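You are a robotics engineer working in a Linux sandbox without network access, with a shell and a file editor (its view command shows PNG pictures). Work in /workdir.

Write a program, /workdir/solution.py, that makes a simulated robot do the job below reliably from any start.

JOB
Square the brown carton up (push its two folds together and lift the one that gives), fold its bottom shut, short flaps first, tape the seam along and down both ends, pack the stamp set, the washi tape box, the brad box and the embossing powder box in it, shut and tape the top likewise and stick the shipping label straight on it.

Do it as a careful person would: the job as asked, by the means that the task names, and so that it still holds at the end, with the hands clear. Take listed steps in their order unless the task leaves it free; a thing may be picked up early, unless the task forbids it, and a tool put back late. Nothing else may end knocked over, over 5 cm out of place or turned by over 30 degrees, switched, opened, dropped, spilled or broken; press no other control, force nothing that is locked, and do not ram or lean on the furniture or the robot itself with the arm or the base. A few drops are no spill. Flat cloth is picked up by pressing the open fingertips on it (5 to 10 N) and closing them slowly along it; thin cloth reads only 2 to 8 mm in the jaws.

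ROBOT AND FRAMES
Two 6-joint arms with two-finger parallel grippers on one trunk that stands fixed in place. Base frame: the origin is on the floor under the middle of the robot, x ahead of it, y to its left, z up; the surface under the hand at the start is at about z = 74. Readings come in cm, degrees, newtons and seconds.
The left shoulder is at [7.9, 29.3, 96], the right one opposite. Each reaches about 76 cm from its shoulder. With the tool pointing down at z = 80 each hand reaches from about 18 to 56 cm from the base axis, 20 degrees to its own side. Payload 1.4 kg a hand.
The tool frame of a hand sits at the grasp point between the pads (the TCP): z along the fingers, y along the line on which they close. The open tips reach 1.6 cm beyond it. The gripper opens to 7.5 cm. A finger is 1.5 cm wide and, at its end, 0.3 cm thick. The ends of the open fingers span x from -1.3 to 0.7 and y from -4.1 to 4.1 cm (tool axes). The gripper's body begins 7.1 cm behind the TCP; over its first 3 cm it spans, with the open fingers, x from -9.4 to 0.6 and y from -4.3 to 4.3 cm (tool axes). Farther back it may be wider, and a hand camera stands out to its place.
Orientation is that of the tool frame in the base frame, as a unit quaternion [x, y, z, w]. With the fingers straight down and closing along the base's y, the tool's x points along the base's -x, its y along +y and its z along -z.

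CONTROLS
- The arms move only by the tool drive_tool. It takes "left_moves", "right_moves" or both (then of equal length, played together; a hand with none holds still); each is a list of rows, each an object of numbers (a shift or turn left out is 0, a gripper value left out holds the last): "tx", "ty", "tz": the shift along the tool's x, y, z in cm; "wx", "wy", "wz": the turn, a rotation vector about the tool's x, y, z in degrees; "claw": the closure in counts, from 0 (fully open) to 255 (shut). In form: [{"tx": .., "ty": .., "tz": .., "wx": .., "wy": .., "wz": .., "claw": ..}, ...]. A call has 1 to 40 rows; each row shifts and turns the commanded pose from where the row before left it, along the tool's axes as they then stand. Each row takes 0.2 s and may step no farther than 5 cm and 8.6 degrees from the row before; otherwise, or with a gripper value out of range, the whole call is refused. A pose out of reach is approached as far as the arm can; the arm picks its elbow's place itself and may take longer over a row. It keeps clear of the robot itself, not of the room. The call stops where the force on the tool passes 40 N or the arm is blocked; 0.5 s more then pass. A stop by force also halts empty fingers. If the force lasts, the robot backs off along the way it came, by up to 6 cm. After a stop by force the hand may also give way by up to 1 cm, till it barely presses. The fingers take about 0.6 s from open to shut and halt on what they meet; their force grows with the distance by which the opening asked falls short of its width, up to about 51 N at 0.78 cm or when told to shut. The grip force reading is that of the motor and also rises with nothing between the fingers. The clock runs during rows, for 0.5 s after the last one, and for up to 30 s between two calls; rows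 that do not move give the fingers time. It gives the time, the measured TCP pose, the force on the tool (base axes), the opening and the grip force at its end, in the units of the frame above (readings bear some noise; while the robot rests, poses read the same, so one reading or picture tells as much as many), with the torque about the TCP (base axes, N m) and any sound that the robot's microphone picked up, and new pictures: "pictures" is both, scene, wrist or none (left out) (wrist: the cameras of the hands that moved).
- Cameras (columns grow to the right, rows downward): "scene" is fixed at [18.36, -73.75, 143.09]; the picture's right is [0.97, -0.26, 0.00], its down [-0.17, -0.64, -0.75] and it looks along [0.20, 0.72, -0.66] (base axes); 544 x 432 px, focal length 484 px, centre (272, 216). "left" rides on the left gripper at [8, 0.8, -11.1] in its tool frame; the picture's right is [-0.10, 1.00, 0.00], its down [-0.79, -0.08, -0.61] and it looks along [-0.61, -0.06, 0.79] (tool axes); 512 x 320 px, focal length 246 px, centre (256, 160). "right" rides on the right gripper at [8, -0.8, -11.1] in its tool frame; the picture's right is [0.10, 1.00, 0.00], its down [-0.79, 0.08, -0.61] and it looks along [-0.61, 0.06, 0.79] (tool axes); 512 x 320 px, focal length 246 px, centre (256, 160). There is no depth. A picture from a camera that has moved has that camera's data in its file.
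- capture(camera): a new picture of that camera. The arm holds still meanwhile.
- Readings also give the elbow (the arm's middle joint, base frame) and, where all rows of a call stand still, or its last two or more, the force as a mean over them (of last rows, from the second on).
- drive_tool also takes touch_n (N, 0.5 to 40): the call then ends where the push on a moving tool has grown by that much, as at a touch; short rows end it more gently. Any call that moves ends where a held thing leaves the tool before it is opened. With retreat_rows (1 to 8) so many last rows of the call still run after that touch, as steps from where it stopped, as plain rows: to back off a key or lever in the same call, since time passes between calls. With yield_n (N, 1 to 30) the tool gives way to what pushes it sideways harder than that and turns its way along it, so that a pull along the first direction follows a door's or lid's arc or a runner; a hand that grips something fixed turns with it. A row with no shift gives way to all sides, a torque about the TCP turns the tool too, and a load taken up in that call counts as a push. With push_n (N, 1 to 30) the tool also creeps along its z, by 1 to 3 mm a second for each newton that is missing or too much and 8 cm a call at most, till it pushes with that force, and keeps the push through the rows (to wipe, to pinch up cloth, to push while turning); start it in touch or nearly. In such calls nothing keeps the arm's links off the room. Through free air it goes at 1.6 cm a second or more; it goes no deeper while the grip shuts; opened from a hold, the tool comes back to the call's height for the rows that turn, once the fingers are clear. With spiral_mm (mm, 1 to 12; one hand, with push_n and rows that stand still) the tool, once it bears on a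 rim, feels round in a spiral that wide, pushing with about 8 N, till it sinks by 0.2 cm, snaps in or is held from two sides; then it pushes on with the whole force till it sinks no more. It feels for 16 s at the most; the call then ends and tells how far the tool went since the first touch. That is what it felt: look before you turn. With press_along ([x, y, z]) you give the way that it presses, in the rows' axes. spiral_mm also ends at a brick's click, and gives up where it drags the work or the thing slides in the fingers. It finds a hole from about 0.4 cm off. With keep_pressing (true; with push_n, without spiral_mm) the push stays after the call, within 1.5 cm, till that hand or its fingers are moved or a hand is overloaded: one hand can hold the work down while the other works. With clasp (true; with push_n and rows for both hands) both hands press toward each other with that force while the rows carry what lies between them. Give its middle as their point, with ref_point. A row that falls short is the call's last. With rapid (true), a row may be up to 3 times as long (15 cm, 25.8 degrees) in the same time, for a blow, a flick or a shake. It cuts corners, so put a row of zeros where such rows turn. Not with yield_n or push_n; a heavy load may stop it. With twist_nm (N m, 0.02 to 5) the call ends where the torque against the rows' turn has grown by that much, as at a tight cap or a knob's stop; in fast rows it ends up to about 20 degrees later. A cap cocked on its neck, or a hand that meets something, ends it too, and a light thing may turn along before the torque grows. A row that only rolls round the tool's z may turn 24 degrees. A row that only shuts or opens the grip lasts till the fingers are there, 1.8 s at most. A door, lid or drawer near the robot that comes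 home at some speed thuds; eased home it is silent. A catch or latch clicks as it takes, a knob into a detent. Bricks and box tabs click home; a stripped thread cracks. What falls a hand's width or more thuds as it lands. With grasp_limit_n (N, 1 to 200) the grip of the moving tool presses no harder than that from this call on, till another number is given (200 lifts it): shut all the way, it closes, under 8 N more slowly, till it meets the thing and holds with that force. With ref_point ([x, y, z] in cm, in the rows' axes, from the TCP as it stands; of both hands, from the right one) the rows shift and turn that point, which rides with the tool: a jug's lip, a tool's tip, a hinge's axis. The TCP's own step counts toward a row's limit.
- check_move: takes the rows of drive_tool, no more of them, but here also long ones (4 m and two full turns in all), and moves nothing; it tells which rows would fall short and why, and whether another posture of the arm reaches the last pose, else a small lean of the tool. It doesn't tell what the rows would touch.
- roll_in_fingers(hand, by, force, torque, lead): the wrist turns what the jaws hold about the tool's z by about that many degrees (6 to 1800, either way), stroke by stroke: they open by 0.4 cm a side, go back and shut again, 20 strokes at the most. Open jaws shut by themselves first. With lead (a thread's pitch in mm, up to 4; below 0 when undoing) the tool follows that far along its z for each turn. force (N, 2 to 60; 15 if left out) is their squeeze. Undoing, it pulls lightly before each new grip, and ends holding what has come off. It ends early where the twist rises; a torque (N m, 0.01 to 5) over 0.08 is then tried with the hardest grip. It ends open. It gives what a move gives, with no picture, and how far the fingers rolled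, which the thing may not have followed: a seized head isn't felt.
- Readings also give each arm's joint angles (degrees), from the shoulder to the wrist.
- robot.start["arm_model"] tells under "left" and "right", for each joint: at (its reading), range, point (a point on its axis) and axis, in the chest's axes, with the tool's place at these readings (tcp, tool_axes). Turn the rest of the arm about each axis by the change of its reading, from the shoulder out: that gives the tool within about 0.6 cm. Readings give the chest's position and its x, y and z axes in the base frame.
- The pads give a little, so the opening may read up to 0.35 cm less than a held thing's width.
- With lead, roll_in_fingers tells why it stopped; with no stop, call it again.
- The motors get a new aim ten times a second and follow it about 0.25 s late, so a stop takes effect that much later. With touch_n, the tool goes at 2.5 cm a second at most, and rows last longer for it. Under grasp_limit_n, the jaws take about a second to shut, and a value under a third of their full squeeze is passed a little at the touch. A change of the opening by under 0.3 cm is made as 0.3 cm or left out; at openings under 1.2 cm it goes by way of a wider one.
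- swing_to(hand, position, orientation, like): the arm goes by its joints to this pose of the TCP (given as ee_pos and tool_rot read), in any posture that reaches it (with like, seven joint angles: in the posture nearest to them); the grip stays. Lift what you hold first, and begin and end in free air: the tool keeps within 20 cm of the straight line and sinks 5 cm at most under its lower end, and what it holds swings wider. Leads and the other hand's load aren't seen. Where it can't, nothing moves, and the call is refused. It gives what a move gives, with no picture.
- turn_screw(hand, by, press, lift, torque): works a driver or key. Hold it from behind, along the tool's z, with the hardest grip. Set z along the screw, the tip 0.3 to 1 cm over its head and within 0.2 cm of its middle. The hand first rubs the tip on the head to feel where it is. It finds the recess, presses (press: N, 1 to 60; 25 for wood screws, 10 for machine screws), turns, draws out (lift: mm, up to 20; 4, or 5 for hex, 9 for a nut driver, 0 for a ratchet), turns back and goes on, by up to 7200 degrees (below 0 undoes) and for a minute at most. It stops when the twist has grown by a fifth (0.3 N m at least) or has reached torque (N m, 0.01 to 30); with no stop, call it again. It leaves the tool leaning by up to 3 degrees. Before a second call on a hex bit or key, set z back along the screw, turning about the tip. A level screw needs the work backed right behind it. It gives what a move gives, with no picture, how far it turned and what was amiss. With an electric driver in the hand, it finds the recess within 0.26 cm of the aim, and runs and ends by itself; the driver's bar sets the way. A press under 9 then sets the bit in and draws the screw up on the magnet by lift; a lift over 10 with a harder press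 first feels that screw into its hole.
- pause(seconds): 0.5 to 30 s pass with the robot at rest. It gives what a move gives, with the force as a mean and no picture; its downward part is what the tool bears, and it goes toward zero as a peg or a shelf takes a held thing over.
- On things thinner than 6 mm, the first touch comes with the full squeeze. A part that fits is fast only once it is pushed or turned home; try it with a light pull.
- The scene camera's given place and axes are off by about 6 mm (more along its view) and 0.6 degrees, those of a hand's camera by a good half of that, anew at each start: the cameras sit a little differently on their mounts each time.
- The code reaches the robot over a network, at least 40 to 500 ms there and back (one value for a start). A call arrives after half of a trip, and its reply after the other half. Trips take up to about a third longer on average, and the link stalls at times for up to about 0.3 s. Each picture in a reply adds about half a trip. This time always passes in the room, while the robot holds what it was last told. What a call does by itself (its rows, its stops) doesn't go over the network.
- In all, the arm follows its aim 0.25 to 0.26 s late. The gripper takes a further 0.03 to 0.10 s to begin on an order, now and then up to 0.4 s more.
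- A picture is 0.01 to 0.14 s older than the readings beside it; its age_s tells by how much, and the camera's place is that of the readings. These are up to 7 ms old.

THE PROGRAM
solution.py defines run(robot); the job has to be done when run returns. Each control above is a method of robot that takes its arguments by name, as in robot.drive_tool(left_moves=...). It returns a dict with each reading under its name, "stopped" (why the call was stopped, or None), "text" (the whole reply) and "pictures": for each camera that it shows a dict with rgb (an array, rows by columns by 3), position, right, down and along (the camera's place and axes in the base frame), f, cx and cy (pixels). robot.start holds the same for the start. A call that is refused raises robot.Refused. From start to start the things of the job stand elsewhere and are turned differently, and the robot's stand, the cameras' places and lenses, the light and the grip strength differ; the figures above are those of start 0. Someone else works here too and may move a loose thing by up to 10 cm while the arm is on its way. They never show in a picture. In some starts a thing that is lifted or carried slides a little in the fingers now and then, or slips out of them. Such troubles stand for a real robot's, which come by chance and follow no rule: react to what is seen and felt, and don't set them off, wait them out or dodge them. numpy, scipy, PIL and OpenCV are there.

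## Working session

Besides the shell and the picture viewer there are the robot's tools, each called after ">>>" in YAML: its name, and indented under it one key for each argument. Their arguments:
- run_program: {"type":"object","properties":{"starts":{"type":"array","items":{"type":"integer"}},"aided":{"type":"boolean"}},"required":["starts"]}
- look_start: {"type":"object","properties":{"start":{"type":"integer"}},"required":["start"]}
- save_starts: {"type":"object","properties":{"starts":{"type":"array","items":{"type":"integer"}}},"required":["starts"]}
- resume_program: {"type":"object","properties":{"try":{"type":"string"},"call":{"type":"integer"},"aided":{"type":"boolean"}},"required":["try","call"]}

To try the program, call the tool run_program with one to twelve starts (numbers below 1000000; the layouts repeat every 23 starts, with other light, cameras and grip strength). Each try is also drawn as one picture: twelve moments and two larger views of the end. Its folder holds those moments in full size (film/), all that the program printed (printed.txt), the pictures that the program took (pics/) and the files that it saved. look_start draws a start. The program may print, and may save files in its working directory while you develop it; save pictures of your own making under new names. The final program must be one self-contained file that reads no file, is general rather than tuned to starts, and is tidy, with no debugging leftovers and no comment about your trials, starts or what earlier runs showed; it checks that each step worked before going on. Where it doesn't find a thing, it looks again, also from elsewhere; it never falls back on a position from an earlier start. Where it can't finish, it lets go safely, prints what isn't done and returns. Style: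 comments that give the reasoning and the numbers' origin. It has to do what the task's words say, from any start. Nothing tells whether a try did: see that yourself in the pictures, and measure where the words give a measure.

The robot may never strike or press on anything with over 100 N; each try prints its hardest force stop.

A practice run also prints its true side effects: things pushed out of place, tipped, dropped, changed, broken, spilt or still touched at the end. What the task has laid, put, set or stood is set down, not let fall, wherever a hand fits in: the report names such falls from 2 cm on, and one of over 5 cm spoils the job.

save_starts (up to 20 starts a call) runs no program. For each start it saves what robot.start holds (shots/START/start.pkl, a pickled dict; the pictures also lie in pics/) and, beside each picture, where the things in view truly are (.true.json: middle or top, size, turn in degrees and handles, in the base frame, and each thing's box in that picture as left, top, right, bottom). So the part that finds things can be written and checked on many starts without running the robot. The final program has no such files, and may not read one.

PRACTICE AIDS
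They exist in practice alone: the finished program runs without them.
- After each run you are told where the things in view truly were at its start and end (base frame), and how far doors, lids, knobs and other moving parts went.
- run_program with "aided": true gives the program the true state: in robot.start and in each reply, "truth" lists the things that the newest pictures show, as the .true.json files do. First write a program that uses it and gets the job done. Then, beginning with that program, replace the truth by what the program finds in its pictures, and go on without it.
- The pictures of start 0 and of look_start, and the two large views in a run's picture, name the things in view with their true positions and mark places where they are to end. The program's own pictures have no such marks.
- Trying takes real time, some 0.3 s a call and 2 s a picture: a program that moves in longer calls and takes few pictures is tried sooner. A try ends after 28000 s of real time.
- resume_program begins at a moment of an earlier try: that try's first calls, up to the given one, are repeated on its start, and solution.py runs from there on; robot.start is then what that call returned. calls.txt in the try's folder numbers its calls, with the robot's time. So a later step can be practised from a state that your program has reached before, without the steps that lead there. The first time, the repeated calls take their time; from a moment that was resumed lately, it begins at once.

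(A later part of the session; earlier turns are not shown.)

```bash
cd /workdir && cat src/c_things.py src/d_see.py
```

```text
# -------------------------------------------------------------------- things

# Sizes in cm of the four boxes, in the order in which they are packed.
GOODS = {"stamp set": (7.8, 4.8, 3.0), "washi tape box": (7.2, 4.6, 3.8), "brad box": (6.4, 4.2, 2.4),
         "embossing powder box": (6.8, 4.4, 3.4)}
# The tape gun's frame: x from the handle to the roller, y to the blade's side, z along the roll's axle.
ROLL, ROLLER, GUN_HEIGHT = V(3.8, 0.9, 0), V(14.1, -4.8, 0), 2.9
LABEL_HEIGHT = 7.5
# The carton between its creases: width, length, height; its flaps' reach and the card's thickness.
WIDTH, LENGTH, HEIGHT, FLAP, CARD = 14.0, 20.0, 9.6, 7.1, 0.35


def ring(centre, radius):
    angles = np.arange(0, 360, 15)
    return centre + radius * np.c_[cos(angles), sin(angles), 0 * angles]


class Thing:
    """A rigid thing: its pose, the convex one-coloured parts it is seen by, and the boxes it fills."""

    def __init__(self, name, height, parts, solids):
        self.name, self.height, self.parts, self.solids = name, height, parts, solids
        self.p = self.R = None

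    def on_table(self, x):
        return V(x[0], x[1], TABLE + self.height), Rz(x[2])

    def place(self):
        return V(*self.p[:2], heading(self.R))

    def boxes(self):
        return [Box(self.p + self.R @ V(*centre), self.R, size) for centre, size in self.solids]


def make_things():
    things = [Thing(name, size[2] / 2, [(name, CUBE * size)], [(O, size)]) for name, size in GOODS.items()]
    handle = V(-8.65, -1.85, -0.1) + CUBE * (12.7, 2.05, 3.35)
    things.append(Thing("tape gun", GUN_HEIGHT, [("red", ring(ROLL + 2.65 * Z, 3.75)), ("red", handle)],
                        [((-8.7, -1.8, 0), (13, 2.3, 3.6)), (ROLL, (9.8, 9.8, 5.6)), ((12, -3, 0), (6.5, 6, 5.6))]))
    things.append(Thing("label", LABEL_HEIGHT, [("white", CUBE * (11.4, 7.6, 0))],
                        [(O, (11.4, 7.6, 0.2)), ((2.6, 0, -3.8), (11.8, 12, 7.5))]))
    return {thing.name: thing for thing in things}


def cut_up(start, side):
    """A straight edge as pieces of about 2 cm."""
    cuts = start + np.linspace(0.03, 0.97, round(norm(side) / 2) + 1)[:, None] * side
    return list(zip(cuts, cuts[1:]))


class Carton:
    """The carton's frame: x across, y along, z to the end in hand, from the middle of its four walls.

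    Walls and flaps count +x, +y, -x, -y; flaps[0] are those at +z. Flap angles count inward from
    the wall's plane, and `shear` is the angle between the walls: 90 when it is square.
    """

    def __init__(self, p, R, shear=90.0):
        self.p, self.R, self.shear, self.flaps = p, R, shear, np.zeros((2, 4))

    def panels(self):
        """The walls, then the flaps, in the card's middle: each a corner and its two sides."""
        across = WIDTH / 2 * V(sin(self.shear), -cos(self.shear), 0)
        corners = [i * across + j * LENGTH / 2 * Y for i, j in ((1, -1), (1, 1), (-1, 1), (-1, -1), (1, -1))]
        walls, flaps = [], [[], []]
        for k, (a, b) in enumerate(zip(corners, corners[1:])):
            along = unit(b - a)
            out = np.cross(along, Z)
            walls.append([a + out * CARD / 2 - HEIGHT / 2 * Z, b - a, HEIGHT * Z])
            slot = 0.35 * along
            for end, up in enumerate((Z, -Z)):
                c, s = cos(self.flaps[end, k]), sin(self.flaps[end, k])
                hinge = a + slot + (HEIGHT / 2 - 0.4 * (k % 2)) * up
                flaps[end].append([hinge + (c * out + s * up) * CARD / 2, b - a - 2 * slot, FLAP * (c * up - s * out)])
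        panels = np.array(walls + flaps[0] + flaps[1]) @ self.R.T
        panels[:, 0] += self.p
        return panels

    def corners(self):
        a, u, v = self.panels().transpose(1, 0, 2)
        return np.vstack([a, a + u, a + v, a + u + v])

    def moved(self, spot, R):
        """A copy with other axes that rests on the table at the spot."""
        other = Carton(V(*spot[:2], 0), R, self.shear)
        other.flaps = self.flaps.copy()
        other.p[2] = TABLE + CARD / 2 - other.corners()[:, 2].min()
        return other

    def placed(self, spot, yaw):
        return self.moved(spot, Rz(yaw - heading(self.R)) @ self.R)

    def sheared(self, shear):
        """A copy that lies on the same wall, opened to another angle."""
        shift = WIDTH / 2 * (cos(self.shear) - cos(shear)) * self.R[:, 1]
        return Carton(O, self.R, shear).moved(self.p + shift, self.R)

    def balls(self):
        return np.insert(self.edges()[0][:, 0], 3, CARD / 2, axis=1)

    def boxes(self):
        return [Box(a + (u + v) / 2, frame(np.cross(u, v), u), (norm(u), norm(v), CARD)) for a, u, v in self.panels()]

    def edges(self):
        """The panels' edges cut into pieces of about 2 cm, and the panel that each belongs to."""
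        pieces, owners = [], []
        for k, (a, u, v) in enumerate(self.panels()):
            for start, side in [(a, v)] if k < 4 else [(a, v), (a + u, v), (a + v, u), (a, u)]:
                pieces += cut_up(start, side)
                owners += [k] * (len(pieces) - len(owners))
        return np.array(pieces), np.array(owners)

    def hides(self, eye, points, owners):
        """Which of the points a panel other than their own hides from the eye."""
        hidden = np.zeros(len(points), bool)
        for k, (a, u, v) in enumerate(self.panels()):
            normal = unit(np.cross(u, v))
            share = ((a - points) @ normal) / ((eye - points) @ normal + 1e-9)
            hits = points + share[:, None] * (eye - points) - a - (u + v) / 2
            inside = (np.abs(hits @ unit(u)) < norm(u) / 2 - 0.25) & (np.abs(hits @ unit(v)) < norm(v) / 2 - 0.25)
            hidden |= inside & (share > 0.002) & (share < 1) & (owners != k)
        return hidden


# -------------------------------------------------------------------- seeing

# Each colour is a polygon of (log red/green, log blue/green), which shadows hardly change.
COLOURS = {
    "stamp set": ((0.56, -0.68), (0.8, -0.72), (1.15, -1.2), (1.3, -3), (0.8, -3), (0.71, -1.4), (0.63, -1)),
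    "washi tape box": ((0.15, 0.04), (0.8, -0.03), (0.9, 0.9), (0.15, 0.9)),
    "brad box": ((-0.6, -0.55), (0.04, -0.55), (0, -0.8), (0.12, -1.4), (0.2, -3), (-0.6, -3)),
    "embossing powder box": ((0.06, -0.72), (0.23, -0.72), (0.35, -1), (0.5, -1.5), (0.6, -3), (0.22, -3), (0.14, -1.4)),
    "red": ((0.66, -0.05), (2.5, -0.05), (2.5, -0.9), (1, -0.85), (0.66, -0.5)),
    "white": ((-0.2, 0.1), (0.12, 0.1), (0.19, -0.3), (-0.2, -0.3)),
}
SPOKES = ring(O, 1)[:, :2]
BEARINGS = 16  # directions in which edges are told apart


@functools.lru_cache(maxsize=None)
def colour_table():
    table = np.zeros((256, 256), np.uint8)
    for k, polygon in enumerate(COLOURS.values()):
        cv2.fillPoly(table, [np.round(40 * np.array(polygon) + 128).astype(np.int32)], k + 1)
    return table


def find_ridges(rgb):
    """For each bearing, the crests of the brightness and colour steps that run that way (0 to 255)."""
    log = np.log(rgb.astype(np.float32) + 20)
    channels = [log.mean(2), 0.7 * (log[..., 0] - log[..., 2])]
    y, x = np.mgrid[-8:9, -8:9]
    angles, steps, ridges = np.arange(BEARINGS) * 180 / BEARINGS, [], []
    for angle in angles:
        t, n = x * cos(angle) + y * sin(angle), y * cos(angle) - x * sin(angle)
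        kernel = n * np.exp(-t * t / 28 - n * n / 1.8)
        steps.append(cv2.magnitude(*(cv2.filter2D(c, -1, kernel / (kernel * n).sum()) for c in channels)))
    strongest = np.max(steps, axis=0)
    for angle, step in zip(angles, steps):
        def beside(image, by):
            return [cv2.warpAffine(image, np.array([[1, 0, -k * sin(angle)], [0, 1, k * cos(angle)]]), step.shape[::-1])
                    for k in (by, -by)]

        # Wood grain has more of the same on both sides; an edge of the card is plain on one side at least.
        grain = np.minimum(*beside(cv2.GaussianBlur(step, (0, 0), 2.2), 7))
        crest = (step >= np.maximum(*beside(step, 1))) & (step > 0.7 * strongest)
        strength = np.maximum(step - 1.6 * grain - 0.002, 0)
        ridges.append((255 * crest * np.tanh(strength / 0.018)).astype(np.uint8))
    return ridges


class View:
    """One picture, with the way from the calibration to its camera's pose."""

    def __init__(self, picture, owner, arms):
        self.owner, self.rgb, self.f = owner, np.asarray(picture["rgb"]), picture["f"]
        self.middle, self.size = V(picture["cx"], picture["cy"]) - 0.5, V(*self.rgb.shape[1::-1])
        u, _, v = np.linalg.svd(np.column_stack([picture[k] for k in ("right", "down", "along")]))
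        self.mount = V(*picture["position"]), u @ v
        self.arms = {arm: (arm.q.copy(), arm.width, arm.cargo) for arm in arms}
        if owner in self.arms:
            p, R = forward(owner.sign, owner.reading)
            self.mount = R.T @ (self.mount[0] - p), R.T @ self.mount[1]
        log = np.log(cv2.GaussianBlur(self.rgb.astype(np.float32), (0, 0), 0.7) + 4)
        chroma = np.clip(40 * (log[..., [0, 2]] - log[..., [1]]) + 128.5, 0, 255).astype(np.uint8)
        self.colours = colour_table()[chroma[..., 1], chroma[..., 0]]
        light = log.max(2)
        self.colours[light < np.where(self.colours == len(COLOURS), np.log(130), np.log(22))] = 0
        self._blobs, self._ridges = {}, {}
        self.update()

    def pose(self, error):
        """The camera's true pose for these errors; their last six are its own turn and shift."""
        p, R = self.mount[0] + error[-3:], turn(error[-6:-3]) @ self.mount[1]
        if self.owner in self.arms:
            o, Q = self.owner.pose(self.arms[self.owner][0], error)
            return o + Q @ p, Q @ R
        return p, R

    def update(self):
        """Take over the present calibration, and mask the picture's rim and the robot."""
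        self.eye = self.pose(self.owner.error)
        mask = np.ones(self.rgb.shape[:2], np.uint8)
        mask[2:-2, 2:-2] = 0
        for arm, (q, width, cargo) in self.arms.items():
            p, R = arm.pose(q)
            slack = 0.15 if arm is self.owner else 0.9
            for side, pair in itertools.product((1, -1), zip(FINGER, FINGER[1:])):
                self.cover(mask, p + V(*[(x, side * (width / 2 + y), z) for z, back, thick in pair
                                         for x in (0.7 + slack, back - slack) for y in (-slack, thick + slack)]) @ R.T)
            balls = arm.balls(q, width, cargo=cargo[:0])
            balls = balls[(balls[:, 3] > 0) & (self.depth(balls[:, :3]) > balls[:, 3] + 3)]
            for ball, centre in zip(balls, self.project(balls[:, :3])):
                radius = (1.25 * ball[3] + slack) * self.f / self.depth(ball[:3])
                cv2.circle(mask, tuple(centre.astype(int).tolist()), int(radius), 1, -1)
        if self.owner not in self.arms:
            for box in [Box((-4, 0, 84), np.eye(3), (40, 88, 4)), Box((7, -30, 98), np.eye(3), (11, 10, 26))]:
                self.cover(mask, box.corners())
        self.hidden = cv2.dilate(mask, np.ones((5, 5)))

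    def cover(self, mask, points):
        if self.depth(points).min() > 1:
            cv2.fillConvexPoly(mask, cv2.convexHull(self.project(points).astype(np.int32)), 1)

    def depth(self, points):
        return (points - self.eye[0]) @ self.eye[1][:, 2]

    def project(self, points, eye=None):
        p, R = eye or self.eye
        d = (points - p) @ R
        return d[..., :2] / np.maximum(d[..., 2:], 1) * self.f + self.middle

    def on_plane(self, pixels, z):
        rays = np.insert((pixels - self.middle) / self.f, 2, 1, axis=-1) @ self.eye[1].T
        return self.eye[0] + rays * (z - self.eye[0][2]) / np.minimum(rays[..., 2:], -0.05)

    def sees(self, pixels):
        u, v = np.moveaxis(np.clip(pixels + 0.5, 0, self.size - 1).astype(int), -1, 0)
        return self.hidden[v, u] == 0

    def blobs(self, colour):
        """The convex outlines of the patches of a colour."""
        if colour not in self._blobs:
            mask = (self.colours == list(COLOURS).index(colour) + 1).astype(np.uint8)
            for operation in (cv2.MORPH_CLOSE, cv2.MORPH_OPEN):
                mask = cv2.morphologyEx(mask, operation, np.ones((3, 3)))
            contours = cv2.findContours(mask, cv2.RETR_EXTERNAL, cv2.CHAIN_APPROX_SIMPLE)[0]
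            hulls = [(cv2.convexHull(c)[:, 0].astype(float), cv2.contourArea(c)) for c in contours]
            self._blobs[colour] = [hull for hull, filled in hulls if filled > max(25, 0.5 * area(hull))]
        return self._blobs[colour]

    def sight(self, colour, points, within):
        """The patch that best matches these points of a thing, no more than so many cm off."""
        if self.depth(points).min() < 4:
            return None
        pixels = self.project(points)
        expected, reach = area(pixels), within * self.f / self.depth(points).mean()
        found = []
        for blob in self.blobs(colour):
            tips = blob[np.argmax(blob @ SPOKES.T, axis=0)]
            valid, ratio = self.sees(tips), area(blob) / expected
            off = ((tips - pixels[np.argmax(pixels @ SPOKES.T, axis=0)]) * SPOKES).sum(1)[valid]
            if valid.sum() >= 8 and (0.55 if valid.all() else 0.25) < ratio < 1.7 and np.abs(off).max() < reach:
                found.append((np.abs(off).mean(), (tips * SPOKES).sum(1), valid))
        return Sight(self, colour, *min(found, key=lambda f: f[0])[1:]) if found else None

    def ridges(self, blur):
        """For each bearing, how near a sharp straight edge is: 1 on it, 0 from `blur` pixels off."""
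        if blur in self._ridges:
            return self._ridges[blur]
        maps = []
        for ridge in find_ridges(self.rgb) if blur == 1 else self.ridges(1):
            for k in range(blur - 1):
                wider = cv2.dilate(ridge, cv2.getStructuringElement((cv2.MORPH_CROSS, cv2.MORPH_RECT)[k % 2], (3, 3)))
                ridge = cv2.max(ridge, cv2.subtract(wider, 255 // blur))
            maps.append(ridge)
        return self._ridges.setdefault(blur, np.array(maps))

    def along(self, maps, pieces):
        """How well each piece lies on an edge, from -0.2 to 0.8; 0 where it is not in view."""
        a, b = np.moveaxis(self.project(pieces), -2, 0)
        d = b - a
        bearing = np.round(np.arctan2(d[..., 1], d[..., 0]) * BEARINGS / np.pi).astype(int) % BEARINGS
        u, v = np.moveaxis(np.clip((a + b + 1) / 2, 0, self.size - 1).astype(int), -1, 0)
        seen = (self.hidden[v, u] == 0) & (np.abs(d).max(-1) > 2)
        return (maps[bearing, v, u] / 255 - 0.2) * seen, seen


def area(pixels):
    return cv2.contourArea(cv2.convexHull(pixels.astype(np.float32))) + 1


class Sight:
    """How far a patch reaches along each of the spokes, and along which of them it is not cut off."""

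    def __init__(self, view, colour, reach, valid):
        self.view, self.colour, self.reach, self.valid = view, colour, reach, valid

    def misfit(self, points, eye=None):
        """In pixels, large ones damped. Blur shrinks a patch by about one all round, so its size is left out."""
        off = ((self.view.project(points, eye) @ SPOKES.T).max(0) - self.reach)[self.valid] - 1
        return np.arcsinh(off - np.clip(off.mean(), -1, 1) * self.valid.all())


def sights_of(thing, views, within, pose=None):
    p, R = pose or (thing.p, thing.R)
    found = [(view.sight(colour, p + points @ R.T, within), points) for view in views for colour, points in thing.parts]
    return [(sight, points) for sight, points in found if sight]


def fit_pose(sights, pose, x, spread):
    """The parameters of pose(x) that explain the sights; `spread` is how far each may stray."""
    def misfits(y):
        p, R = pose(y)
        return np.concatenate([s.misfit(p + points @ R.T) for s, points in sights] + [2 * (y - x) / spread])

    return least_squares(misfits, x, ftol=1e-4).x


def agreement(sights, p, R):
    """About the number of sights that this pose explains."""
    return sum(np.exp(-(s.misfit(p + points @ R.T) / 1.7)**4).sum() for s, points in sights) / len(SPOKES)


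def locate(thing, views, plausible):
    """Try the thing under each patch of its colour, turned every way; gives the best place and its agreement."""
    colour, points = thing.parts[0]
    part, found, tried = points.mean(0), [(0.0, None)], []
    for view in views:
        for blob in view.blobs(colour):
            spot = view.on_plane((blob.min(0) + blob.max(0)) / 2, TABLE + thing.height + part[2])
            if not plausible(spot) or any(norm(spot - other) < 1 for other in tried):
                continue
            tried.append(spot)
            for yaw in range(-90, 90, 45) if len(thing.parts) == 1 else range(-180, 180, 20):
                x = V(*(spot - Rz(yaw) @ part)[:2], yaw)
                for within in (5, 2):
                    sights = sights_of(thing, views, within, thing.on_table(x))
                    if len({id(points) for _, points in sights}) < len(thing.parts):
                        break
                    x = fit_pose(sights, thing.on_table, x, V(5, 5, 60))
                else:
                    found.append((agreement(sights, *thing.on_table(x)), x))
    return max(found, key=lambda f: f[0])


def match_edges(views, pieces, pivot, reach, swing):
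    """Slide and turn wire pieces (a set for each view) over the table until they lie on edges.

    A coarse grid first, then ever finer ones round the best places. Gives x, y, turn and the share found.
    """
    step = 0.9
    places = np.array(list(itertools.product(*(np.arange(-n, n + 1) for n in
                                               np.ceil([reach / step, reach / step, swing / step / 4])))))
    places = places * step
    while True:
        scores, counts = np.zeros(len(places)), np.zeros(len(places))
        for view, ends in zip(views, pieces):
            maps = view.ridges(int(np.clip(2.4 + 1.1 * step * view.f / max(view.depth(pivot), 15), 3, 14)))
            for angle in np.unique(places[:, 2]):
                some = places[:, 2] == angle
                shifts = pivot + np.insert(places[some, :2], 2, 0, axis=1)
                score, seen = view.along(maps, (ends - pivot) @ Rz(4 * angle).T + shifts[:, None, None])
                scores[some] += score.sum(1)
                counts[some] += seen.sum(1)
        best = np.argsort(-scores)[:int(12 + 80 * step)]
        if step < 0.15:
            weights = np.exp((scores[best] - scores[best[0]]) / 1.5)
            weights *= np.abs(places[best] - places[best[0]]).max(1) < 0.4
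            x, y, angle = weights @ places[best] / weights.sum()
            return V(x, y, 0), 4 * angle, scores[best[0]], counts[best[0]]
        step /= 2
        around = step * np.array(list(itertools.product((-1, 0, 1), repeat=3)))
        places = np.unique(np.round(places[best, None] + around, 4).reshape(-1, 3), axis=0)


def carton_pieces(carton, views, panels=range(12)):
    pieces, owners = carton.edges()
    return [pieces[np.isin(owners, panels) & ~carton.hides(view.eye[0], pieces.mean(1), owners)] for view in views]


def match_carton(carton, views, reach, swing):
    """The carton moved to where the pictures show it, its score, and the score per piece in view."""
    for reach, swing in ((reach, swing), (0.9, 3))[:1 + (reach > 2)]:
        shift, angle, score, count = match_edges(views, carton_pieces(carton, views), carton.p, reach, swing)
        carton = carton.moved(carton.p + shift, Rz(angle) @ carton.R)
    return carton, score, score / max(count, 40)


def flap_angle(carton, views, k, angles):
    """The angle at which flap k of the upper end lies best on the pictures' edges."""
    trial, scores = carton.moved(carton.p, carton.R), []
    for trial.flaps[0, k] in angles:
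        scores.append(sum(view.along(view.ridges(4), pieces)[0].sum()
                          for view, pieces in zip(views, carton_pieces(trial, views, [4 + k]))))
    return angles[np.argmax(np.convolve(scores, (1, 2, 1), "same"))]
```

```bash
cd /workdir && cat src/e_bench.py
```

```text
# --------------------------------------------------------------- the workplace

CAMERA, CAMERA_RAY = V(8, 0, -11.1), unit(V(-0.37, 0, 0.976))  # the ray passes clear of the shut fingers
SPOTS = np.array([(x, y, TABLE + 2) for x in range(22, 72, 4) for y in range(-58, 30, 4)], float)  # the hands' reach
# How far each part of the calibration may be off, from the robot's description.
ARM_SPREAD = V(1, 1.5, 1.5, 4, 2, 2, 1, 1.5, 0.5, 2, 0.5, 0.7, 0.2, 0.2, 0.2, 0.2, 0.2, 0.1)
SCENE_SPREAD = V(0.5, 0.5, 0.5, 0.8, 0.8, 0.8)


def in_view(aim, points):
    """Which points a hand's camera would show, well inside the picture and beside the shut fingers."""
    p, R = aim.pose()
    d = ((points - p) @ R - CAMERA) @ frame(V(-0.61, 0, 0.79), Y)
    u, v = 246 * d[:, :2].T / np.maximum(d[:, 2], 1)
    return (np.abs(u) < 230) & (-140 < v) & (v < 90) & (np.abs(u) > 48 + 0.8 * v) & (d[:, 2] < 62)


def showing(views, points, count):
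    """So many of the views, those that have the most of the points in them."""
    return sorted(views, key=lambda view: -view.sees(view.project(points)).sum())[:count]


class SceneCamera:
    side = "scene"

    def __init__(self):
        self.error = np.zeros(6)


class Bench(Body):
    """The robot together with what it knows of the table and the things on it."""

    def __init__(self, robot):
        super().__init__(robot)
        self.scene, self.things, self.carton = SceneCamera(), make_things(), None
        self.gun, self.label = self.things["tape gun"], self.things["label"]
        self.table = Box((75, 0, TABLE - 5), np.eye(3), (120, 200, 10))
        self.near_edge, self.fixtures = None, []
        self.rng = np.random.default_rng(1)
        self.parking = {arm: self.parking_place(arm, robot.start["pictures"]["scene"]["position"]) for arm in self.arms}

    def obstacles(self, *but):
        solids = [thing for thing in (*self.things.values(), self.carton) if thing and thing.p is not None]
        return [self.table] + self.fixtures + [box for thing in solids if thing not in but for box in thing.boxes()]

    def go(self, aims, claws=None, but=(), pace=1.0):
        self.travel(aims, self.obstacles(*but), claws, pace)

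    def park(self, *arms, claws=None):
        self.go({arm: self.parking[arm] for arm in arms}, claws)

    def parking_place(self, arm, eye):
        """A place beside the table's middle where the arm hides little from the scene camera."""
        rays = np.linspace(eye, SPOTS[SPOTS[:, 1] > -45], 40)

        def hides(aim):
            balls = arm.balls(arm.joints(aim)[0])[-34:]
            return (cdist(rays.reshape(-1, 3), balls[:, :3]) < balls[:, 3] + 1.5).reshape(40, -1).any(0).sum()

        turns = [Rz(arm.sign * angle) for angle in range(15, 130, 15)]
        return min((Aim(shoulder(arm.sign) + R @ V(23, 0, -2), R @ DOWN) for R in turns), key=hides)

    def look(self, *cameras):
        return [View(self.robot.capture(camera=c.side)["pictures"][c.side], c, self.arms) for c in cameras]

    def viewpoints(self, arm, target, near, far, lean, count, toward=-Z):
        """Reachable free aims from which the hand's camera sees the target, with their joint angles."""
        boxes, found = self.obstacles(), []
        blinds = [box for box in boxes if box.distance(target) > 2 and not (self.carton and norm(self.carton.p - target) < 6)]
        to_ray = frame(CAMERA_RAY, X).T
        for _ in range(60 * count):
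            ray = unit(toward + lean * np.cross(toward, self.rng.normal(size=3)))
            eye = target - self.rng.uniform(near, far) * ray
            aim = Aim(eye, frame(ray, self.rng.normal(size=3)) @ to_ray, CAMERA)
            if arm.margin(aim) > 8:
                q, line = arm.joints(aim)[0], np.c_[np.linspace(target, eye, 30), np.zeros(30)]
                if self.room({arm: q}, boxes) > 4.5 and clearance(line, blinds) > 1:
                    found.append((aim, q))
                    if len(found) == count:
                        break
        return found

    def peer(self, arm, points, near=30, far=48, toward=-Z, lean=0.4):
        """A picture of as many of the points as can be, from a viewpoint that is quick to reach."""
        choice = self.viewpoints(arm, points.mean(0), near, far, lean, 30, toward)
        if not choice:
            return []
        self.go({arm: max(choice, key=lambda c: 400 * in_view(c[0], points).mean() - norm(c[1] - arm.q))[0]})
        return self.look(arm)

    def scan(self):
        """Pictures that go over the whole table, piece by piece."""
        left = SPOTS
        for _ in range(8):
            choice = [(in_view(aim, left), arm, aim) for spot in self.rng.choice(left, 6) for arm in self.arms
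                      if arm.sign * spot[1] > -18 for aim, _ in self.viewpoints(arm, spot, 36, 56, 0.4, 4)]
            if not choice or len(left) < 8:
                return
            seen, arm, aim = max(choice, key=lambda c: c[0].sum())
            self.go({arm: aim})
            yield self.look(arm)
            self.park(arm)
            left = left[~seen]

    # ------------------------------------------------------------ calibration

    def adjust(self, views, within):
        """Fit both arms, the cameras and the things' places to all the pictures at once."""
        things = list(self.things.values())
        owners = [*self.arms, self.scene]
        sights = [(k, *sight) for k, thing in enumerate(things) for sight in sights_of(thing, views, within)]
        spread = np.r_[ARM_SPREAD, ARM_SPREAD, SCENE_SPREAD]

        def misfits(x):
            errors = dict(zip(owners, np.split(x[:42], [18, 36])))
            eyes = {view: view.pose(errors[view.owner]) for view in views}
            poses = [thing.on_table(y) for thing, y in zip(things, x[42:].reshape(-1, 3))]
            off = [s.misfit(poses[k][0] + points @ poses[k][1].T, eyes[s.view]) for k, s, points in sights]
            return np.concatenate(off + [2 * x[:42] / spread])  # the spokes of a patch err together

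        x = np.concatenate([owner.error for owner in owners] + [thing.place() for thing in things])
        x = least_squares(misfits, x, ftol=1e-4, max_nfev=25).x
        for owner, error in zip(owners, np.split(x[:42], [18, 36])):
            owner.error = error
        for thing, y in zip(things, x[42:].reshape(-1, 3)):
            thing.p, thing.R = thing.on_table(y)
        for view in views:
            view.update()
        for arm in self.arms:
            arm.aim = Aim(*arm.pose(), at=O)
        return {owner: sum(agreement([(s, points)], things[k].p, things[k].R) for k, s, points in sights
                           if s.view.owner is owner) for owner in owners}

    def discover(self, views):
        """A first place for each thing not yet found, from whichever single picture shows it best."""
        for thing in self.things.values():
            if thing.p is None:
                tries = [locate(thing, [view], self.plausible(thing)) for view in views]
                share, x = max(tries, key=lambda t: t[0])
                if share > 0.6 * len(thing.parts):
                    thing.p, thing.R = thing.on_table(x)

    def plausible(self, thing):
        """The test of a spot: within the arms' reach, and not on the gun, whose tape is orange too."""
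        def test(spot):
            gun = thing is not self.gun and self.gun.p is not None and self.gun.boxes()
            return 14 < spot[0] < 95 and abs(spot[1]) < 72 and not (gun and clearance(V(*spot, 0)[None], gun) < 2)
        return test

    def survey(self):
        """Find everything, and learn where the hands truly are: their readings are some cm off."""
        # Until the things are found, the table's far part and a layer on all of it count as taken.
        self.fixtures = [Box((80, 0, 85), np.eye(3), (40, 200, 36)), Box((75, 0, 79), np.eye(3), (120, 200, 6))]
        views = [View(self.robot.start["pictures"][c.side], c, self.arms) for c in (self.scene, *self.arms)]
        self.park(*self.arms, claws=dict.fromkeys(self.arms, 0))
        views += self.look(self.scene)
        for more in itertools.chain([[]], self.scan()):
            views += more
            self.discover(views)
            if all(thing.p is not None for thing in self.things.values()):
                break
        self.park(*self.arms)
        missing = [thing.name for thing in self.things.values() if thing.p is None]
        if missing:
            raise Trouble("cannot see the " + " or the ".join(missing))
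        self.adjust(views, 9)
        marks = np.array([thing.p for thing in self.things.values()])
        for arm in self.arms:
            points = [c for c in self.viewpoints(arm, marks[:4].mean(0), 28, 55, 0.55, 200) if in_view(c[0], marks).sum() > 2]
            if arm is self.right:
                points += self.viewpoints(arm, self.gun.p, 30, 45, 0.4, 6)
            chosen = [(None, arm.q)]
            while len(chosen) < 13:  # postures as unlike as can be, the wrist's roll counting less
                chosen.append(max(points, key=lambda a: min(norm((a[1] - q) * V(1, 1, 1, 1, 1.3, 0.5)) for _, q in chosen)))
            chosen.pop(0)
            while chosen:
                aim, _ = chosen.pop(int(np.argmin([norm(q - arm.q) for _, q in chosen])))
                self.go({arm: aim})
                views += self.look(arm)
            self.park(arm)
        self.adjust(views, 8)
        if min(self.adjust(views, 2.5)[arm] for arm in self.arms) < 15:
            raise Trouble("the hand cameras do not agree on where the things are")
        self.find_near_edge(views)
        self.find_flat_carton(views)
        self.find_leaflet(views)

    def find_flat_carton(self, views):
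        """It lies with its bottom flaps toward the robot, somewhere between the arms."""
        flat = Carton(O, Ry(-90), 2).placed((42, -18), 0)
        flat = match_carton(flat, showing(views, flat.balls()[:, :3], 5), 22, 45)[0]
        self.carton, _, share = match_carton(flat, showing(views, flat.balls()[:, :3], 5), 2, 6)
        if share < 0.25:
            self.carton = flat
            self.watch_carton(*self.arms)

    def find_near_edge(self, views):
        """The table's edge is the strongest line across, short of all that stands on it."""
        nearest = min(box.corners()[:, 0].min() for thing in self.things.values() for box in thing.boxes())
        xs = np.arange(nearest - 12, nearest, 0.2)
        lines = np.array([cut_up(V(x, -40, TABLE), 52 * Y) for x in xs])
        scores = sum(view.along(view.ridges(4), lines)[0].sum(1) for view in showing(views, lines[:, :, 0], 8))
        self.near_edge = xs[np.argmax(scores)] if scores.max() > 30 else nearest - 1

    def find_leaflet(self, views):
        """An A3 sheet leans on a stand behind the carton; if it is not made out, the far part stays taken."""
        foot, across, up = V(62, -18, TABLE), 42 * Y, V(14.6, 0, 26.5)
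        a = foot - across / 2
        pieces = np.array(cut_up(a, across) + cut_up(a + up, across) + cut_up(a, up) + cut_up(a + across, up))
        views = showing(views, pieces[:, 0], 6)
        shift, angle, score, count = match_edges(views, [pieces] * len(views), foot, 20, 6)
        self.note("leaflet", foot + shift, angle, score / max(count, 40))
        self.fixtures = self.fixtures[:1]
        if score > 0.25 * max(count, 40):
            self.fixtures = [Box(foot + shift + Rz(angle) @ (share * up + 10 * X), Rz(angle), (21, 43, 3.4))
                             for share in np.linspace(0.06, 0.95, 8)]

    # ------------------------------------------------------------- looking again

    def update(self, thing, views):
        """Take the thing's place from the pictures, if they show it."""
        test = self.plausible(thing)
        for radius in (4, 16, 200):
            share, x = locate(thing, views, lambda spot: test(spot) and norm((spot - thing.p)[:2]) < radius + 4)
            if share > 0.55 * len(thing.parts):
                thing.p, thing.R = thing.on_table(x)
                return True
        return False

    def watch(self, thing, arm):
        """Look at a thing from near by; if it is not there, look for it all over the table."""
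        for views in itertools.chain([self.peer(arm, thing.p[None], 24, 38) + self.look(self.scene)], self.scan()):
            if self.update(thing, views):
                return
        raise Trouble("cannot find the " + thing.name)

    def confirm(self, thing, arm):
        """A last look with the hand that is about to take it, which also cancels that hand's own error."""
        sights = sights_of(thing, self.look(arm), 2)
        x = fit_pose(sights, thing.on_table, thing.place(), V(1, 1, 4))
        self.note("confirm", thing, x - thing.place(), agreement(sights, *thing.on_table(x)))
        if agreement(sights, *thing.on_table(x)) < 0.25:
            raise Trouble("the %s is not where it was" % thing.name)
        thing.p, thing.R = thing.on_table(x)

    def watch_carton(self, *arms):
        """Look at the carton with the scene camera and these hands, till its place is sure."""
        for attempt in range(3):
            views = sum((self.peer(arm, self.carton.corners(), 30 + 4 * attempt, 48) for arm in arms), [])
            views += self.look(self.scene)
            near, wide = (match_carton(self.carton, views, *span) for span in ((2, 8), (13, 40)))
            carton, _, share = wide if wide[1] > 1.15 * near[1] else near
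            self.note("watch", carton, share)
            if share > 0.24:
                self.carton = carton
                return views
        raise Trouble("cannot make out the carton")

    def check_carton(self):
        """A last look from the hands' places before they touch it: someone may have moved it."""
        views = self.look(self.scene, *self.arms)
        near, wide = (match_carton(self.carton, views, *span) for span in ((0.9, 3), (11, 24)))
        self.note("check", near[0], near[2], wide[1] / near[1])
        if wide[2] > 0.2 and wide[1] > 1.35 * near[1]:
            raise Trouble("the carton is not where it was")

    def note(self, *a):
        pass

    # ------------------------------------------------------------------ planning

    def rate(self, arm, aims, boxes, touched=(), width=0):
        """Above 0 if the aims are in reach and clear of the boxes, up to 4 if amply so.

        Only the fingertips may come near the `touched` boxes.
        """
        margin, gap = min(arm.margin(aim) for aim in aims), 2.0
        if margin < 2:
            return margin - 12
        for aim in aims:
            q = arm.joints(aim)[0]
            balls = arm.balls(q, width)
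            gap = min(gap, clearance(balls, boxes) - 0.3, clearance(balls[TIP_BALLS:], touched) * 2,
                      clearance(np.vstack([balls, arm.balls(q, width, False)]), STAND) - 0.6)
            if gap < 0:
                return max(gap, -9)
        return gap + min(margin - 2, 12, 12 * gap) / 6

    def apart(self, aims, widths=None):
        return self.room({arm: arm.joints(aim)[0] for arm, aim in aims.items()}, [], widths)

    def seize(self, arm, thing, aim, opening, width):
        """Grip a thing that is so wide; aim(place) is where the hand goes for it."""
        self.go({arm: backed(aim(thing.place()), 10)}, {arm: opening})
        self.confirm(thing, arm)
        self.move({arm: backed(aim(thing.place()), 3)})
        self.settle(arm)
        self.move({arm: aim(thing.place())}, step=1)
        self.settle(arm)
        self.grip({arm: 0})
        self.note("seize", thing, arm.width, arm.point() - arm.aim.p)
        if not width - 0.7 < arm.width < width + 0.5:
            self.let_go(arm, opening)
            raise Trouble("missed the " + thing.name)

    def let_go(self, arm, opening):
        arm.load, arm.cargo = None, arm.cargo[:0]
        self.grip({arm: opening})
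        self.move({arm: backed(arm.aim, 6)})

    def back_off(self, *arms):
        """Stop pressing and draw the fingers out along their length."""
        for arm in arms:
            p, R = arm.pose()
            ways = [Aim(p + back * R[:, 2] + up * Z, R, O) for back, up in ((-6, 4), (-6, 0), (-3, 4), (0, 4), (-3, 0))]
            with contextlib.suppress(Stopped):
                self.move({arm: max(ways, key=lambda aim: self.rate(arm, [aim], self.obstacles(), (), arm.width))})

    def retry(self, step, *arguments, times=3):
        """Run a step that begins by looking, again if it goes wrong."""
        for left in reversed(range(times)):
            try:
                return step(*arguments)
            except Trouble as trouble:
                if not left:
                    raise
                print("Trying again:", trouble)
                self.recover()

    def recover(self):
        self.back_off(*self.arms)


def backed(aim, by):
    """The aim drawn back along the fingers."""
    return aim.moved(-by * aim.R[:, 2])


@contextlib.contextmanager
def as_if_holding(arm, cargo):
    before, arm.cargo = arm.cargo, cargo
    yield
    arm.cargo = before


def best(options, rate, enough=3.6):
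    """The first option that rates well enough, else the best one; with its rating."""
    found = (None, -math.inf)
    for option in options:
        rating = rate(option)
        if rating > found[1]:
            found = (option, rating)
        if rating >= enough:
            break
    return found
```

```bash
cd /workdir && cat src/f_carton.py
```

```text
# ------------------------------------------------------------------ the carton

END = LENGTH / 2 + CARD  # from the carton's middle to the outside of a short wall
WRIST_TURN = 70  # of a quarter turn the hands make so much; the table does the rest as the carton lands on an edge
WORK_YAW = 35  # turned so, the gun and the holding hand both have room at the far end of the seam


def blend(a, b, share):
    """The carton part of the way from one place on the table to another."""
    return a.placed(a.p + share * (b.p - a.p), heading(a.R) + share * wrap(heading(b.R) - heading(a.R)))


class CartonWork(Bench):
    def both(self, aim, *keys):
        return {arm: [aim(arm, *key) for key in keys] for arm in self.arms}

    def begin(self, aim, hover, near, claws=None):
        """Bring both hands up to the carton, and see that it has stayed put."""
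        self.go({arm: aim(arm, *hover) for arm in self.arms}, claws or dict.fromkeys(self.arms, 0))
        self.check_carton()
        self.move(self.both(aim, near))
        self.settle(*self.arms)

    def places(self, carton, yaws, near):
        """The carton at each free place on the table, those near the given spot and of the first yaws first."""
        def cost(place):
            return math.hypot(1.3 * (place[0] - near[0]), place[1] - near[1]) + 1.5 * yaws.index(place[2])

        boxes = self.obstacles(self.carton)[1:] + STAND
        shapes = {yaw: carton.placed(O, yaw).balls() for yaw in yaws}
        for x, y, yaw in sorted(itertools.product(np.arange(28, 56, 2.0), np.arange(-36, 4, 2.0), yaws), key=cost):
            balls = shapes[yaw] + (x, y, 0, 0)
            if x > self.near_edge + 8 + abs(yaw) / 15 and clearance(balls, boxes) > 1.2:
                yield carton.placed((x, y), yaw)

    # ------------------------------------------------------------------ squaring

    def fold_aim(self, arm, carton, way, shear, force=0.0, rise=0.0, lean=0.0, down=0.0, gap=0.0):
        """A fingertip's edge on a fold, with the front wall risen about its right crease.

        The walls only part if the push is level with the creases. So the fingers lean outward, and the
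        right ones are opened till the inner tip is 0.84 cm up when the outer one stands on the table.
        """
        offset, pitch = way
        G = Rz(heading(carton.R))
        e, d = G[:, 0], -G[:, 1]
        foot = V(*carton.p[:2], TABLE + CARD) + (LENGTH - WIDTH * cos(carton.shear)) / 2 * d
        left = foot + LENGTH * (sin(rise) * Z - cos(rise) * d)
        right = foot + WIDTH * (sin(shear - rise) * Z + cos(shear - rise) * d)
        tilt = 30 if arm is self.left else -25
        R = frame(np.tan(np.radians(tilt)) * d + np.tan(np.radians(pitch)) * e - Z, -e)
        at = V(0.4 if pitch else -0.3, -arm.sign * (self.fold_width(arm, pitch) / 2 + 0.3), 1.6)
        push = arm.sign * force * unit(right - left)
        if arm is self.left:
            return Aim(left + offset * e - gap * d, turn(-lean * e) @ R, at, push * (1, 1, not down) - down * Z)
        return Aim(right + offset * e + gap * d, R, at, push - down * Z * (shear < 5))

    def fold_width(self, arm, pitch):
        return 0 if arm is self.left else 1.4 + pitch**2 / 3000

    def plan_folds(self, carton, states):
        """For each hand, where along its fold it has room in these states of the carton."""
        ways, ratings = {}, []
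        for arm in self.arms:
            def rate(way):
                aims = [self.fold_aim(arm, carton, way, *state) for state in states]
                return self.rate(arm, aims + [backed(aims[0], 7)], self.obstacles(self.carton)[1:], (),
                                 self.fold_width(arm, way[1]))

            ways[arm], rating = best(itertools.product((0, 1.5, -1.5, 3, -3), (0, 10, 20, 30)), rate, 2.6)
            ratings.append(rating)
        return ways, min(ratings)

    def plan_squaring(self, carton):
        shear = carton.shear
        states = [(shear, 0, 0, 0, 0, 0.7), (shear, 15 if shear < 20 else 2), (90,), (125, 0, 24, 12), (156, 0, 43, 12)]
        return self.plan_folds(carton, states)

    def drag_aim(self, arm, flat, way, force=0.0):
        along, pitch = way
        p = V(*flat.p[:2], TABLE + 1.1) + Rz(heading(flat.R)) @ V(along, 11 * arm.sign, 0)
        out = Rz(math.degrees(math.atan2(*(p - shoulder(arm.sign))[1::-1])))
        return Aim(p, out @ Ry(-pitch) @ DOWN, TIP, -force * Z)

    def drag(self, goal):
        """Pull the flat carton along under two fingertips, which grip it better than the table does."""
        flat, ways = self.carton, {}
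        for arm in self.arms:
            ways[arm], rating = best(itertools.product((0, -3, -8), (10, 25, 40, 55)), lambda way: self.rate(
                arm, [self.drag_aim(arm, place, way).moved(up * Z) for place in (flat, goal) for up in (0.5, 7)],
                self.obstacles(self.carton)[1:]), 3)

        def aim(arm, share, up, force=0):
            aim = self.drag_aim(arm, blend(flat, goal, share), ways[arm], force)
            return aim.moved(up * Z, aim.push)

        self.begin(aim, (0, 7), (0, 1.5))
        self.move(self.both(aim, (0, 0), (0, 0, 3.5)), step=0.7)
        self.move(self.both(aim, (0.5, 0, 3.5), (1.1, 0, 3.5), (1, 0)), step=0.8)
        self.carton = goal
        self.move(self.both(aim, (1, 7)))

    def square_up(self):
        """Open the carton, from a place where both hands have room, till it stands square by itself."""
        for _ in range(7):
            self.measure_shear(self.watch_carton(*self.arms))
            if self.carton.shear > 80:
                return
            if self.carton.shear < 20 and self.plan_squaring(self.carton)[1] < 1:
                spots = self.places(self.carton, (0, -10, 10, -20), V(38, -18))
                goal, rating = best(itertools.islice(spots, 60), lambda flat: self.plan_squaring(flat)[1], 2.2)
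                if rating > self.plan_squaring(self.carton)[1] + 0.5:
                    self.drag(goal)
                    continue
            self.square()
        raise Trouble("the carton does not stay square")

    def square(self):
        """Push the folds together, lift the right one, and bend the walls past square as they spring back."""
        carton = self.carton
        ways, rating = self.plan_squaring(carton)
        if rating < -0.5:
            raise Trouble("no room at the carton's folds")

        def aim(arm, *state, up=0):
            aim = self.fold_aim(arm, carton, ways[arm], *state)
            return aim.moved(up * Z, aim.push)

        def start(arm, up, down=0):
            return aim(arm, carton.shear, 0, 0, 0, down, 0.7, up=up)

        self.begin(start, (8,), (1,), {arm: self.fold_width(arm, ways[arm][1]) for arm in self.arms})
        self.move(self.both(start, (0, 4)), step=0.5)
        self.note("touch", *[arm.point() - arm.aim.p for arm in self.arms])
        if carton.shear < 20:
            self.move(self.both(aim, (2, 5, 0, 0, 4), (2, 15, 0, 0, 4)), step=0.4)
            self.move(self.both(aim, (12, 15, 0, 0, 4)), step=0.5)
            self.note("lift", *[arm.point() - arm.aim.p for arm in self.arms])
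            if norm(self.left.point() - self.right.point()) < norm(self.left.aim.p - self.right.aim.p) - 2.5:
                raise Trouble("a fingertip slipped off the fold")
        # The toggle needs less and less force as it opens.
        rising = [(shear, force, 0, 0, 3) for shear, force in ((20, 12), (30, 9), (45, 6), (60, 4), (72, 2))]
        self.move(self.both(aim, *[s for s in rising if s[0] > carton.shear], (88, 2, 2, 12)), step=1.2)
        self.note("up", *[arm.point() - arm.aim.p for arm in self.arms])
        # The creases keep about 0.6 of their greatest bend, and more the longer it lasts.
        self.move(self.both(aim, *[(s, 1.5, 2 + 0.6 * (s - 88), 12) for s in np.linspace(100, 156, 5)]), step=1.2)
        self.note("over", *[arm.point() - arm.aim.p for arm in self.arms])
        self.robot.pause(seconds=8)
        self.move(self.both(aim, *[(s, 1, 2 + 0.6 * (s - 100), 12) for s in np.linspace(144, 100, 4)],
                            (92, 0, 0, 12), (84, 0, 0, 12, 0, 1.2)), step=1.2)
        self.carton = carton.sheared(87)
        self.move({arm: arm.aim.moved(carton.R @ V(5, 3 * arm.sign, 0)) for arm in self.arms})

    def measure_shear(self, views):
        shears = range(72, 104, 3) if self.carton.shear > 70 else (2,)
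        fits = [match_carton(self.carton.sheared(shear), views, 1.8, 3) for shear in shears]
        self.carton = max(fits, key=lambda fit: fit[1])[0]
        self.note("shear", self.carton, [round(fit[1]) for fit in fits])

    # ------------------------------------------------------------------ carrying

    @staticmethod
    def clamp_aim(arm, way, p, yaw, tumble, gap=0.0, force=0.0, down=0.0):
        """The flat back of the shut fingers on a short wall; their edges would slip."""
        lean, pitch, up = way
        G = Rz(yaw)
        return Aim(p + G @ Ry(tumble) @ V(0, 0, up) + G @ V(0, arm.sign * (END + gap), 0),
                   G @ Ry(min(tumble, WRIST_TURN) - pitch) @ Rx(-arm.sign * lean) @ DOWN, V(0, -0.3 * arm.sign, 1.6),
                   -arm.sign * force * G[:, 1] - down * Z)

    @staticmethod
    def carry_path(start, goal, tumble):
        """Middle, yaw and tumble on the way. To tumble, its corners need the middle 15.5 cm up."""
        a, b = heading(start.R), heading(goal.R)
        if not tumble:
            return [(start.p + share * (goal.p - start.p) + up * Z, a + share * (b - a), 0)
                    for share, up in ((0, 0), (0, 1), (0.33, 1), (0.67, 1), (1, 1), (1, 0.4), (1, 0))]
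        corners = (goal.corners() - goal.p) @ Rz(b)
        edge = corners[np.argmin(corners @ Ry(WRIST_TURN - 90)[2])]
        landing = [(goal.p + Rz(b) @ (edge - Ry(angle - 90) @ edge), b, angle) for angle in (WRIST_TURN, 80, 90)]
        return [(start.p, a, 0), (start.p + 3 * Z, a, 0)] + [
            (V(*(start.p + share * (landing[0][0] - start.p))[:2], TABLE + 15.5), a + share * (b - a), share * WRIST_TURN)
            for share in (0.2, 0.6, 1)] + landing

    def plan_carry(self, start, goal, tumble):
        path, boxes, ways, ratings = self.carry_path(start, goal, tumble), self.obstacles(self.carton), {}, []
        shape = start.balls()
        shape[:, :3] = (shape[:, :3] - start.p) @ Rz(path[0][1])
        swept = np.vstack([np.c_[p + shape[:, :3] @ (Rz(yaw) @ Ry(over)).T, shape[:, 3]] for p, yaw, over in path[2:-1]])
        ratings.append(4 * clearance(swept, boxes[1:] + STAND))
        pitches = (65, 55, 75, 45, 85) if tumble else (15, 0, 30, 45, -15, 60)
        for arm in self.arms:
            def rate(way):
                aims = [self.clamp_aim(arm, way, *key) for key in (path[-1] + (0, 7), path[0] + (2,), path[4], path[-1] + (2,))]
                return self.rate(arm, aims + [backed(aims[1], 5), backed(aims[3], 5)], boxes)

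            if min(ratings) < 0:
                break
            ways[arm], rating = best([(lean, p, up) for up in (0, 2.5) for lean in (38, 47, 30, 56) for p in pitches], rate, 2.6)
            ratings.append(rating)
        return ways, min(ratings)

    def carry(self, goal, tumble=0):
        """Clamp the carton between the hands and set it down as the goal, tumbled about its length."""
        ways, rating = self.plan_carry(self.carton, goal, tumble)
        if len(ways) < 2 or rating < -0.5:
            raise Trouble("no room to take the carton between the hands")
        path = self.carry_path(self.carton, goal, tumble)

        def aim(arm, key, gap, force=0, down=0, back=0):
            aim = self.clamp_aim(arm, ways[arm], *key, gap, force, down)
            return backed(aim, back) if back else aim

        self.begin(aim, (path[0], 2, 0, 0, 5), (path[0], 2))
        self.move(self.both(aim, (path[0], 0), (path[0], 0, 7)), step=0.6)
        span = norm(self.left.point() - self.right.point())
        self.note("clamp", span, list(ways.values()), *[arm.point() - arm.aim.p for arm in self.arms])
        if abs(span - 2 * END) > 2.5:
            raise Trouble("the hands did not meet the carton's ends")
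        self.move(self.both(aim, *[(key, 0, 7) for key in path[1:-2]]), step=1.2, swing=4)
        self.note("carried")
        self.move(self.both(aim, (path[-2], 0, 7, 1), (path[-1], 0, 7, 1.5), (path[-1], 0), (path[-1], 2.5)), step=0.6)
        self.carton = goal
        self.move(self.both(aim, (path[-1], 2.5, 0, 0, 5)))

    def bring(self, rate, yaws, near):
        """Have the carton at a place that rates well for what comes next."""
        for _ in range(3):
            here = rate(self.carton)
            if here > 1:
                return

            def worth(goal):
                rating = rate(goal)
                return min(rating, self.plan_carry(self.carton, goal, 0)[1] + 1) if rating > max(here, 0) else rating

            goal, rating = best(itertools.islice(self.places(self.carton, yaws, near), 250), worth, 2)
            self.note("bring", here, goal, rating)
            if rating < max(here + 0.5, 0):
                break
            self.carry(goal)
            self.watch_carton(*self.arms)
        if rate(self.carton) < -0.3:
            raise Trouble("no place for the carton where the hands have room")

    def plan_tumble(self, carton, tries):
        goals = self.places(carton.moved(O, carton.R @ Ry(90)), (round(heading(carton.R)), -5), carton.p)
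        return best(itertools.islice(goals, tries), lambda goal: self.plan_carry(carton, goal, 90)[1], 2)

    def tumble(self):
        """A quarter turn about its length, the upper side away from the robot."""
        self.bring(lambda carton: self.plan_tumble(carton, 2)[1], (-5, -15, 5), V(40, -14))
        self.carry(self.plan_tumble(self.carton, 12)[0], 90)
        self.watch_carton(*self.arms)

    # --------------------------------------------------------------------- flaps

    @staticmethod
    def short_aim(arm, carton, inward, up, out=0.0, down=0.0):
        """A fingertip so far in from a short wall and above the rim.

        The left hand, which has far to reach, leans over the wall with the straight edge of its fingers.
        The right one stands upright across the carton; only high up can it lean, and there it must.
        """
        G, high = carton.R, np.clip((up + 1) / 6, 0, 1.5)
        if arm.sign > 0:
            x, R = -1.2, Rx(-np.clip(45 + 5 * up, 24, 45)) @ Rz(-90)
        else:
            x, R = -2.8, Ry(-22 * high) @ Rx(2 + 10 * high)
        return Aim(carton.p + G @ V(x, arm.sign * (LENGTH / 2 - inward), HEIGHT / 2 + up), G @ R @ DOWN,
                   V(0.2, 0, 1.6), G @ V(0, arm.sign * out, -down))

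    def rate_shorts(self, carton, spread=0):
        keys = ((-3 - spread, 9), (-2 - spread, 5), (3.5, 2.8), (4, 0.5), (2.4, -4.5))
        return min(self.rate(arm, [self.short_aim(arm, carton, *key) for key in keys], self.obstacles(self.carton))
                   for arm in self.arms)

    def fold_shorts(self, most, dwell):
        """Bend both short flaps at once, so that the pushes cancel, down to `most` degrees."""
        carton = self.carton

        def aim(arm, *key):
            return self.short_aim(arm, carton, *key)

        lever = 5.4
        deepest = (lever * sin(most) - 0.5 * cos(most), lever * cos(most) + 0.5 * sin(most) - 0.4, -4 * cos(most), 4 * sin(most))
        if carton.flaps[0, 1::2].min() < 50:
            out = 7 * sin(min(0, carton.flaps[0, 1::2].min()))
            self.begin(aim, (out - 3, 9), (out - 2, 5 + out / 4))
            self.move(self.both(aim, (0, 5), (2, 4.5), (3.5, 2.8), (4, 0.5)), step=1)
        else:
            self.begin(aim, (3, 10), (4, 4))
        self.move(self.both(aim, (4, -1.5, 0, 2), deepest), step=1)
        self.note("shorts", *[carton.R.T @ (arm.point() - arm.aim.p) for arm in self.arms])
        self.move(self.both(aim, (4, 0.5), (4, -1.5, 0, 2), deepest), step=1)
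        self.robot.pause(seconds=dwell)
        self.move(self.both(aim, (3.5, -1), (4, 4), (2, 10)), step=1.5)
        carton.flaps[0, 1::2] = 88

    def spread_shorts(self):
        """The hand with its camera is longer than the carton, so the short flaps have to lean out."""
        def aim(arm, *key):
            return self.short_aim(arm, self.carton, *key)

        self.begin(aim, (2.5, 11), (2.5, 8.5))
        arc = [(0.5 * cos(a) - 5.4 * sin(a), 5.4 * cos(a) + 0.5 * sin(a) - 0.4, 1.5 * cos(a), 1.5 * sin(a))
               for a in (0, 25, 50, 70)]
        self.move(self.both(aim, (2.5, 5), *arc), step=1)
        self.move(self.both(aim, (-2.5, 5), (0, 8), (0, 11)), step=1.5)
        self.carton.flaps[0, 1::2] = -35

    @staticmethod
    def long_aim(arm, carton, way, angle, lever, force=0.0, gap=0.0):
        """The left fingertips on the far long flap, the right ones on the near one, leaning apart."""
        y, out, along, roll = way
        G, s = carton.R, arm.sign
        normal, reach = G @ V(s * cos(angle), 0, sin(angle)), G @ V(-s * sin(angle), 0, cos(angle))
        hinge = carton.p + G @ V(s * WIDTH / 2, y, HEIGHT / 2)
        return Aim(hinge + lever * reach + (0.5 + gap) * normal, G @ Rx(-s * along) @ Ry(s * out) @ Rz(-s * roll) @ DOWN,
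                   V(0.4, 0, 1.6), -force * (normal + 0.14 * cos(angle) * reach))

    def plan_longs(self, carton):
        """Both push at the same place along the seam, or the carton would spin."""
        keys = ((0, 9.5, 0, 3), (0, 6, 5), (45, 5.3, 6), (90, 4.8, 7))
        options = {self.left: [(out, along, roll) for along in (40, 52, 62) for out, roll in ((15, 90), (8, 50), (0, 0))],
                   self.right: [(15, along, roll) for roll in (90, 75, 60) for along in (40, 32, 50)]}

        def plan(y):
            ways, ratings = {}, []
            for arm in self.arms:
                def rate(way):
                    aims = [self.long_aim(arm, carton, way, *key) for key in keys]
                    return self.rate(arm, aims, self.obstacles(self.carton))

                ways[arm], rating = best([(y, *option) for option in options[arm]], rate, 2.6)
                ratings.append(rating)
            gap = self.apart({arm: self.long_aim(arm, carton, ways[arm], 90, 4.8) for arm in self.arms})
            return ways, min(*ratings, 2 * (gap - 1))

        return best(map(plan, (0, 3, 5.5)), lambda plan: plan[1], 2.2)[0]

    def fold_longs(self):
        """Both at once, since one push alone slides the carton. Each tip leads the flaps' mean angle by 10."""
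        carton = self.carton
        ways, rating = self.plan_longs(carton)
        if rating < 0:
            raise Trouble("the long flaps are out of reach")

        def aim(arm, *key):
            return self.long_aim(arm, carton, ways[arm], *key)

        def reached(arm):
            x, _, z = carton.R.T @ (arm.point() - carton.p)
            return math.degrees(math.atan2(WIDTH / 2 - arm.sign * x, z - HEIGHT / 2)) + 5

        angle, force = min(carton.flaps[0, ::2].min(), 40), 5.0
        self.begin(aim, (angle, 10, 0, 3.5), (angle, 6.2, 0, 2))
        self.move(self.both(aim, (angle, 6.2), (angle + 6, 6.2, 3.5)), step=0.8)
        angle += 6
        while angle < 82:
            self.move(self.both(aim, (min(90, angle + 10), 5.8 if angle < 35 else 5.3, force)), step=0.7)
            before, angle = angle, np.mean([reached(arm) for arm in self.arms])
            self.note("longs", force, [round(reached(arm)) for arm in self.arms])
            force += 0.7 * (angle < before + 5)
            if force > 10.5:
                raise Trouble("the long flaps jam")
        self.move(self.both(aim, (90, 4.8, 7)), step=0.7)
        self.note("flat", [round(reached(arm)) for arm in self.arms])
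        self.robot.pause(seconds=8)
        self.move(self.both(aim, (90, 4.8, 3), (70, 5, 2), (45, 5, 0, 1), (25, 9, 0, 3)), step=1)
        carton.flaps[0, ::2] = 55
```

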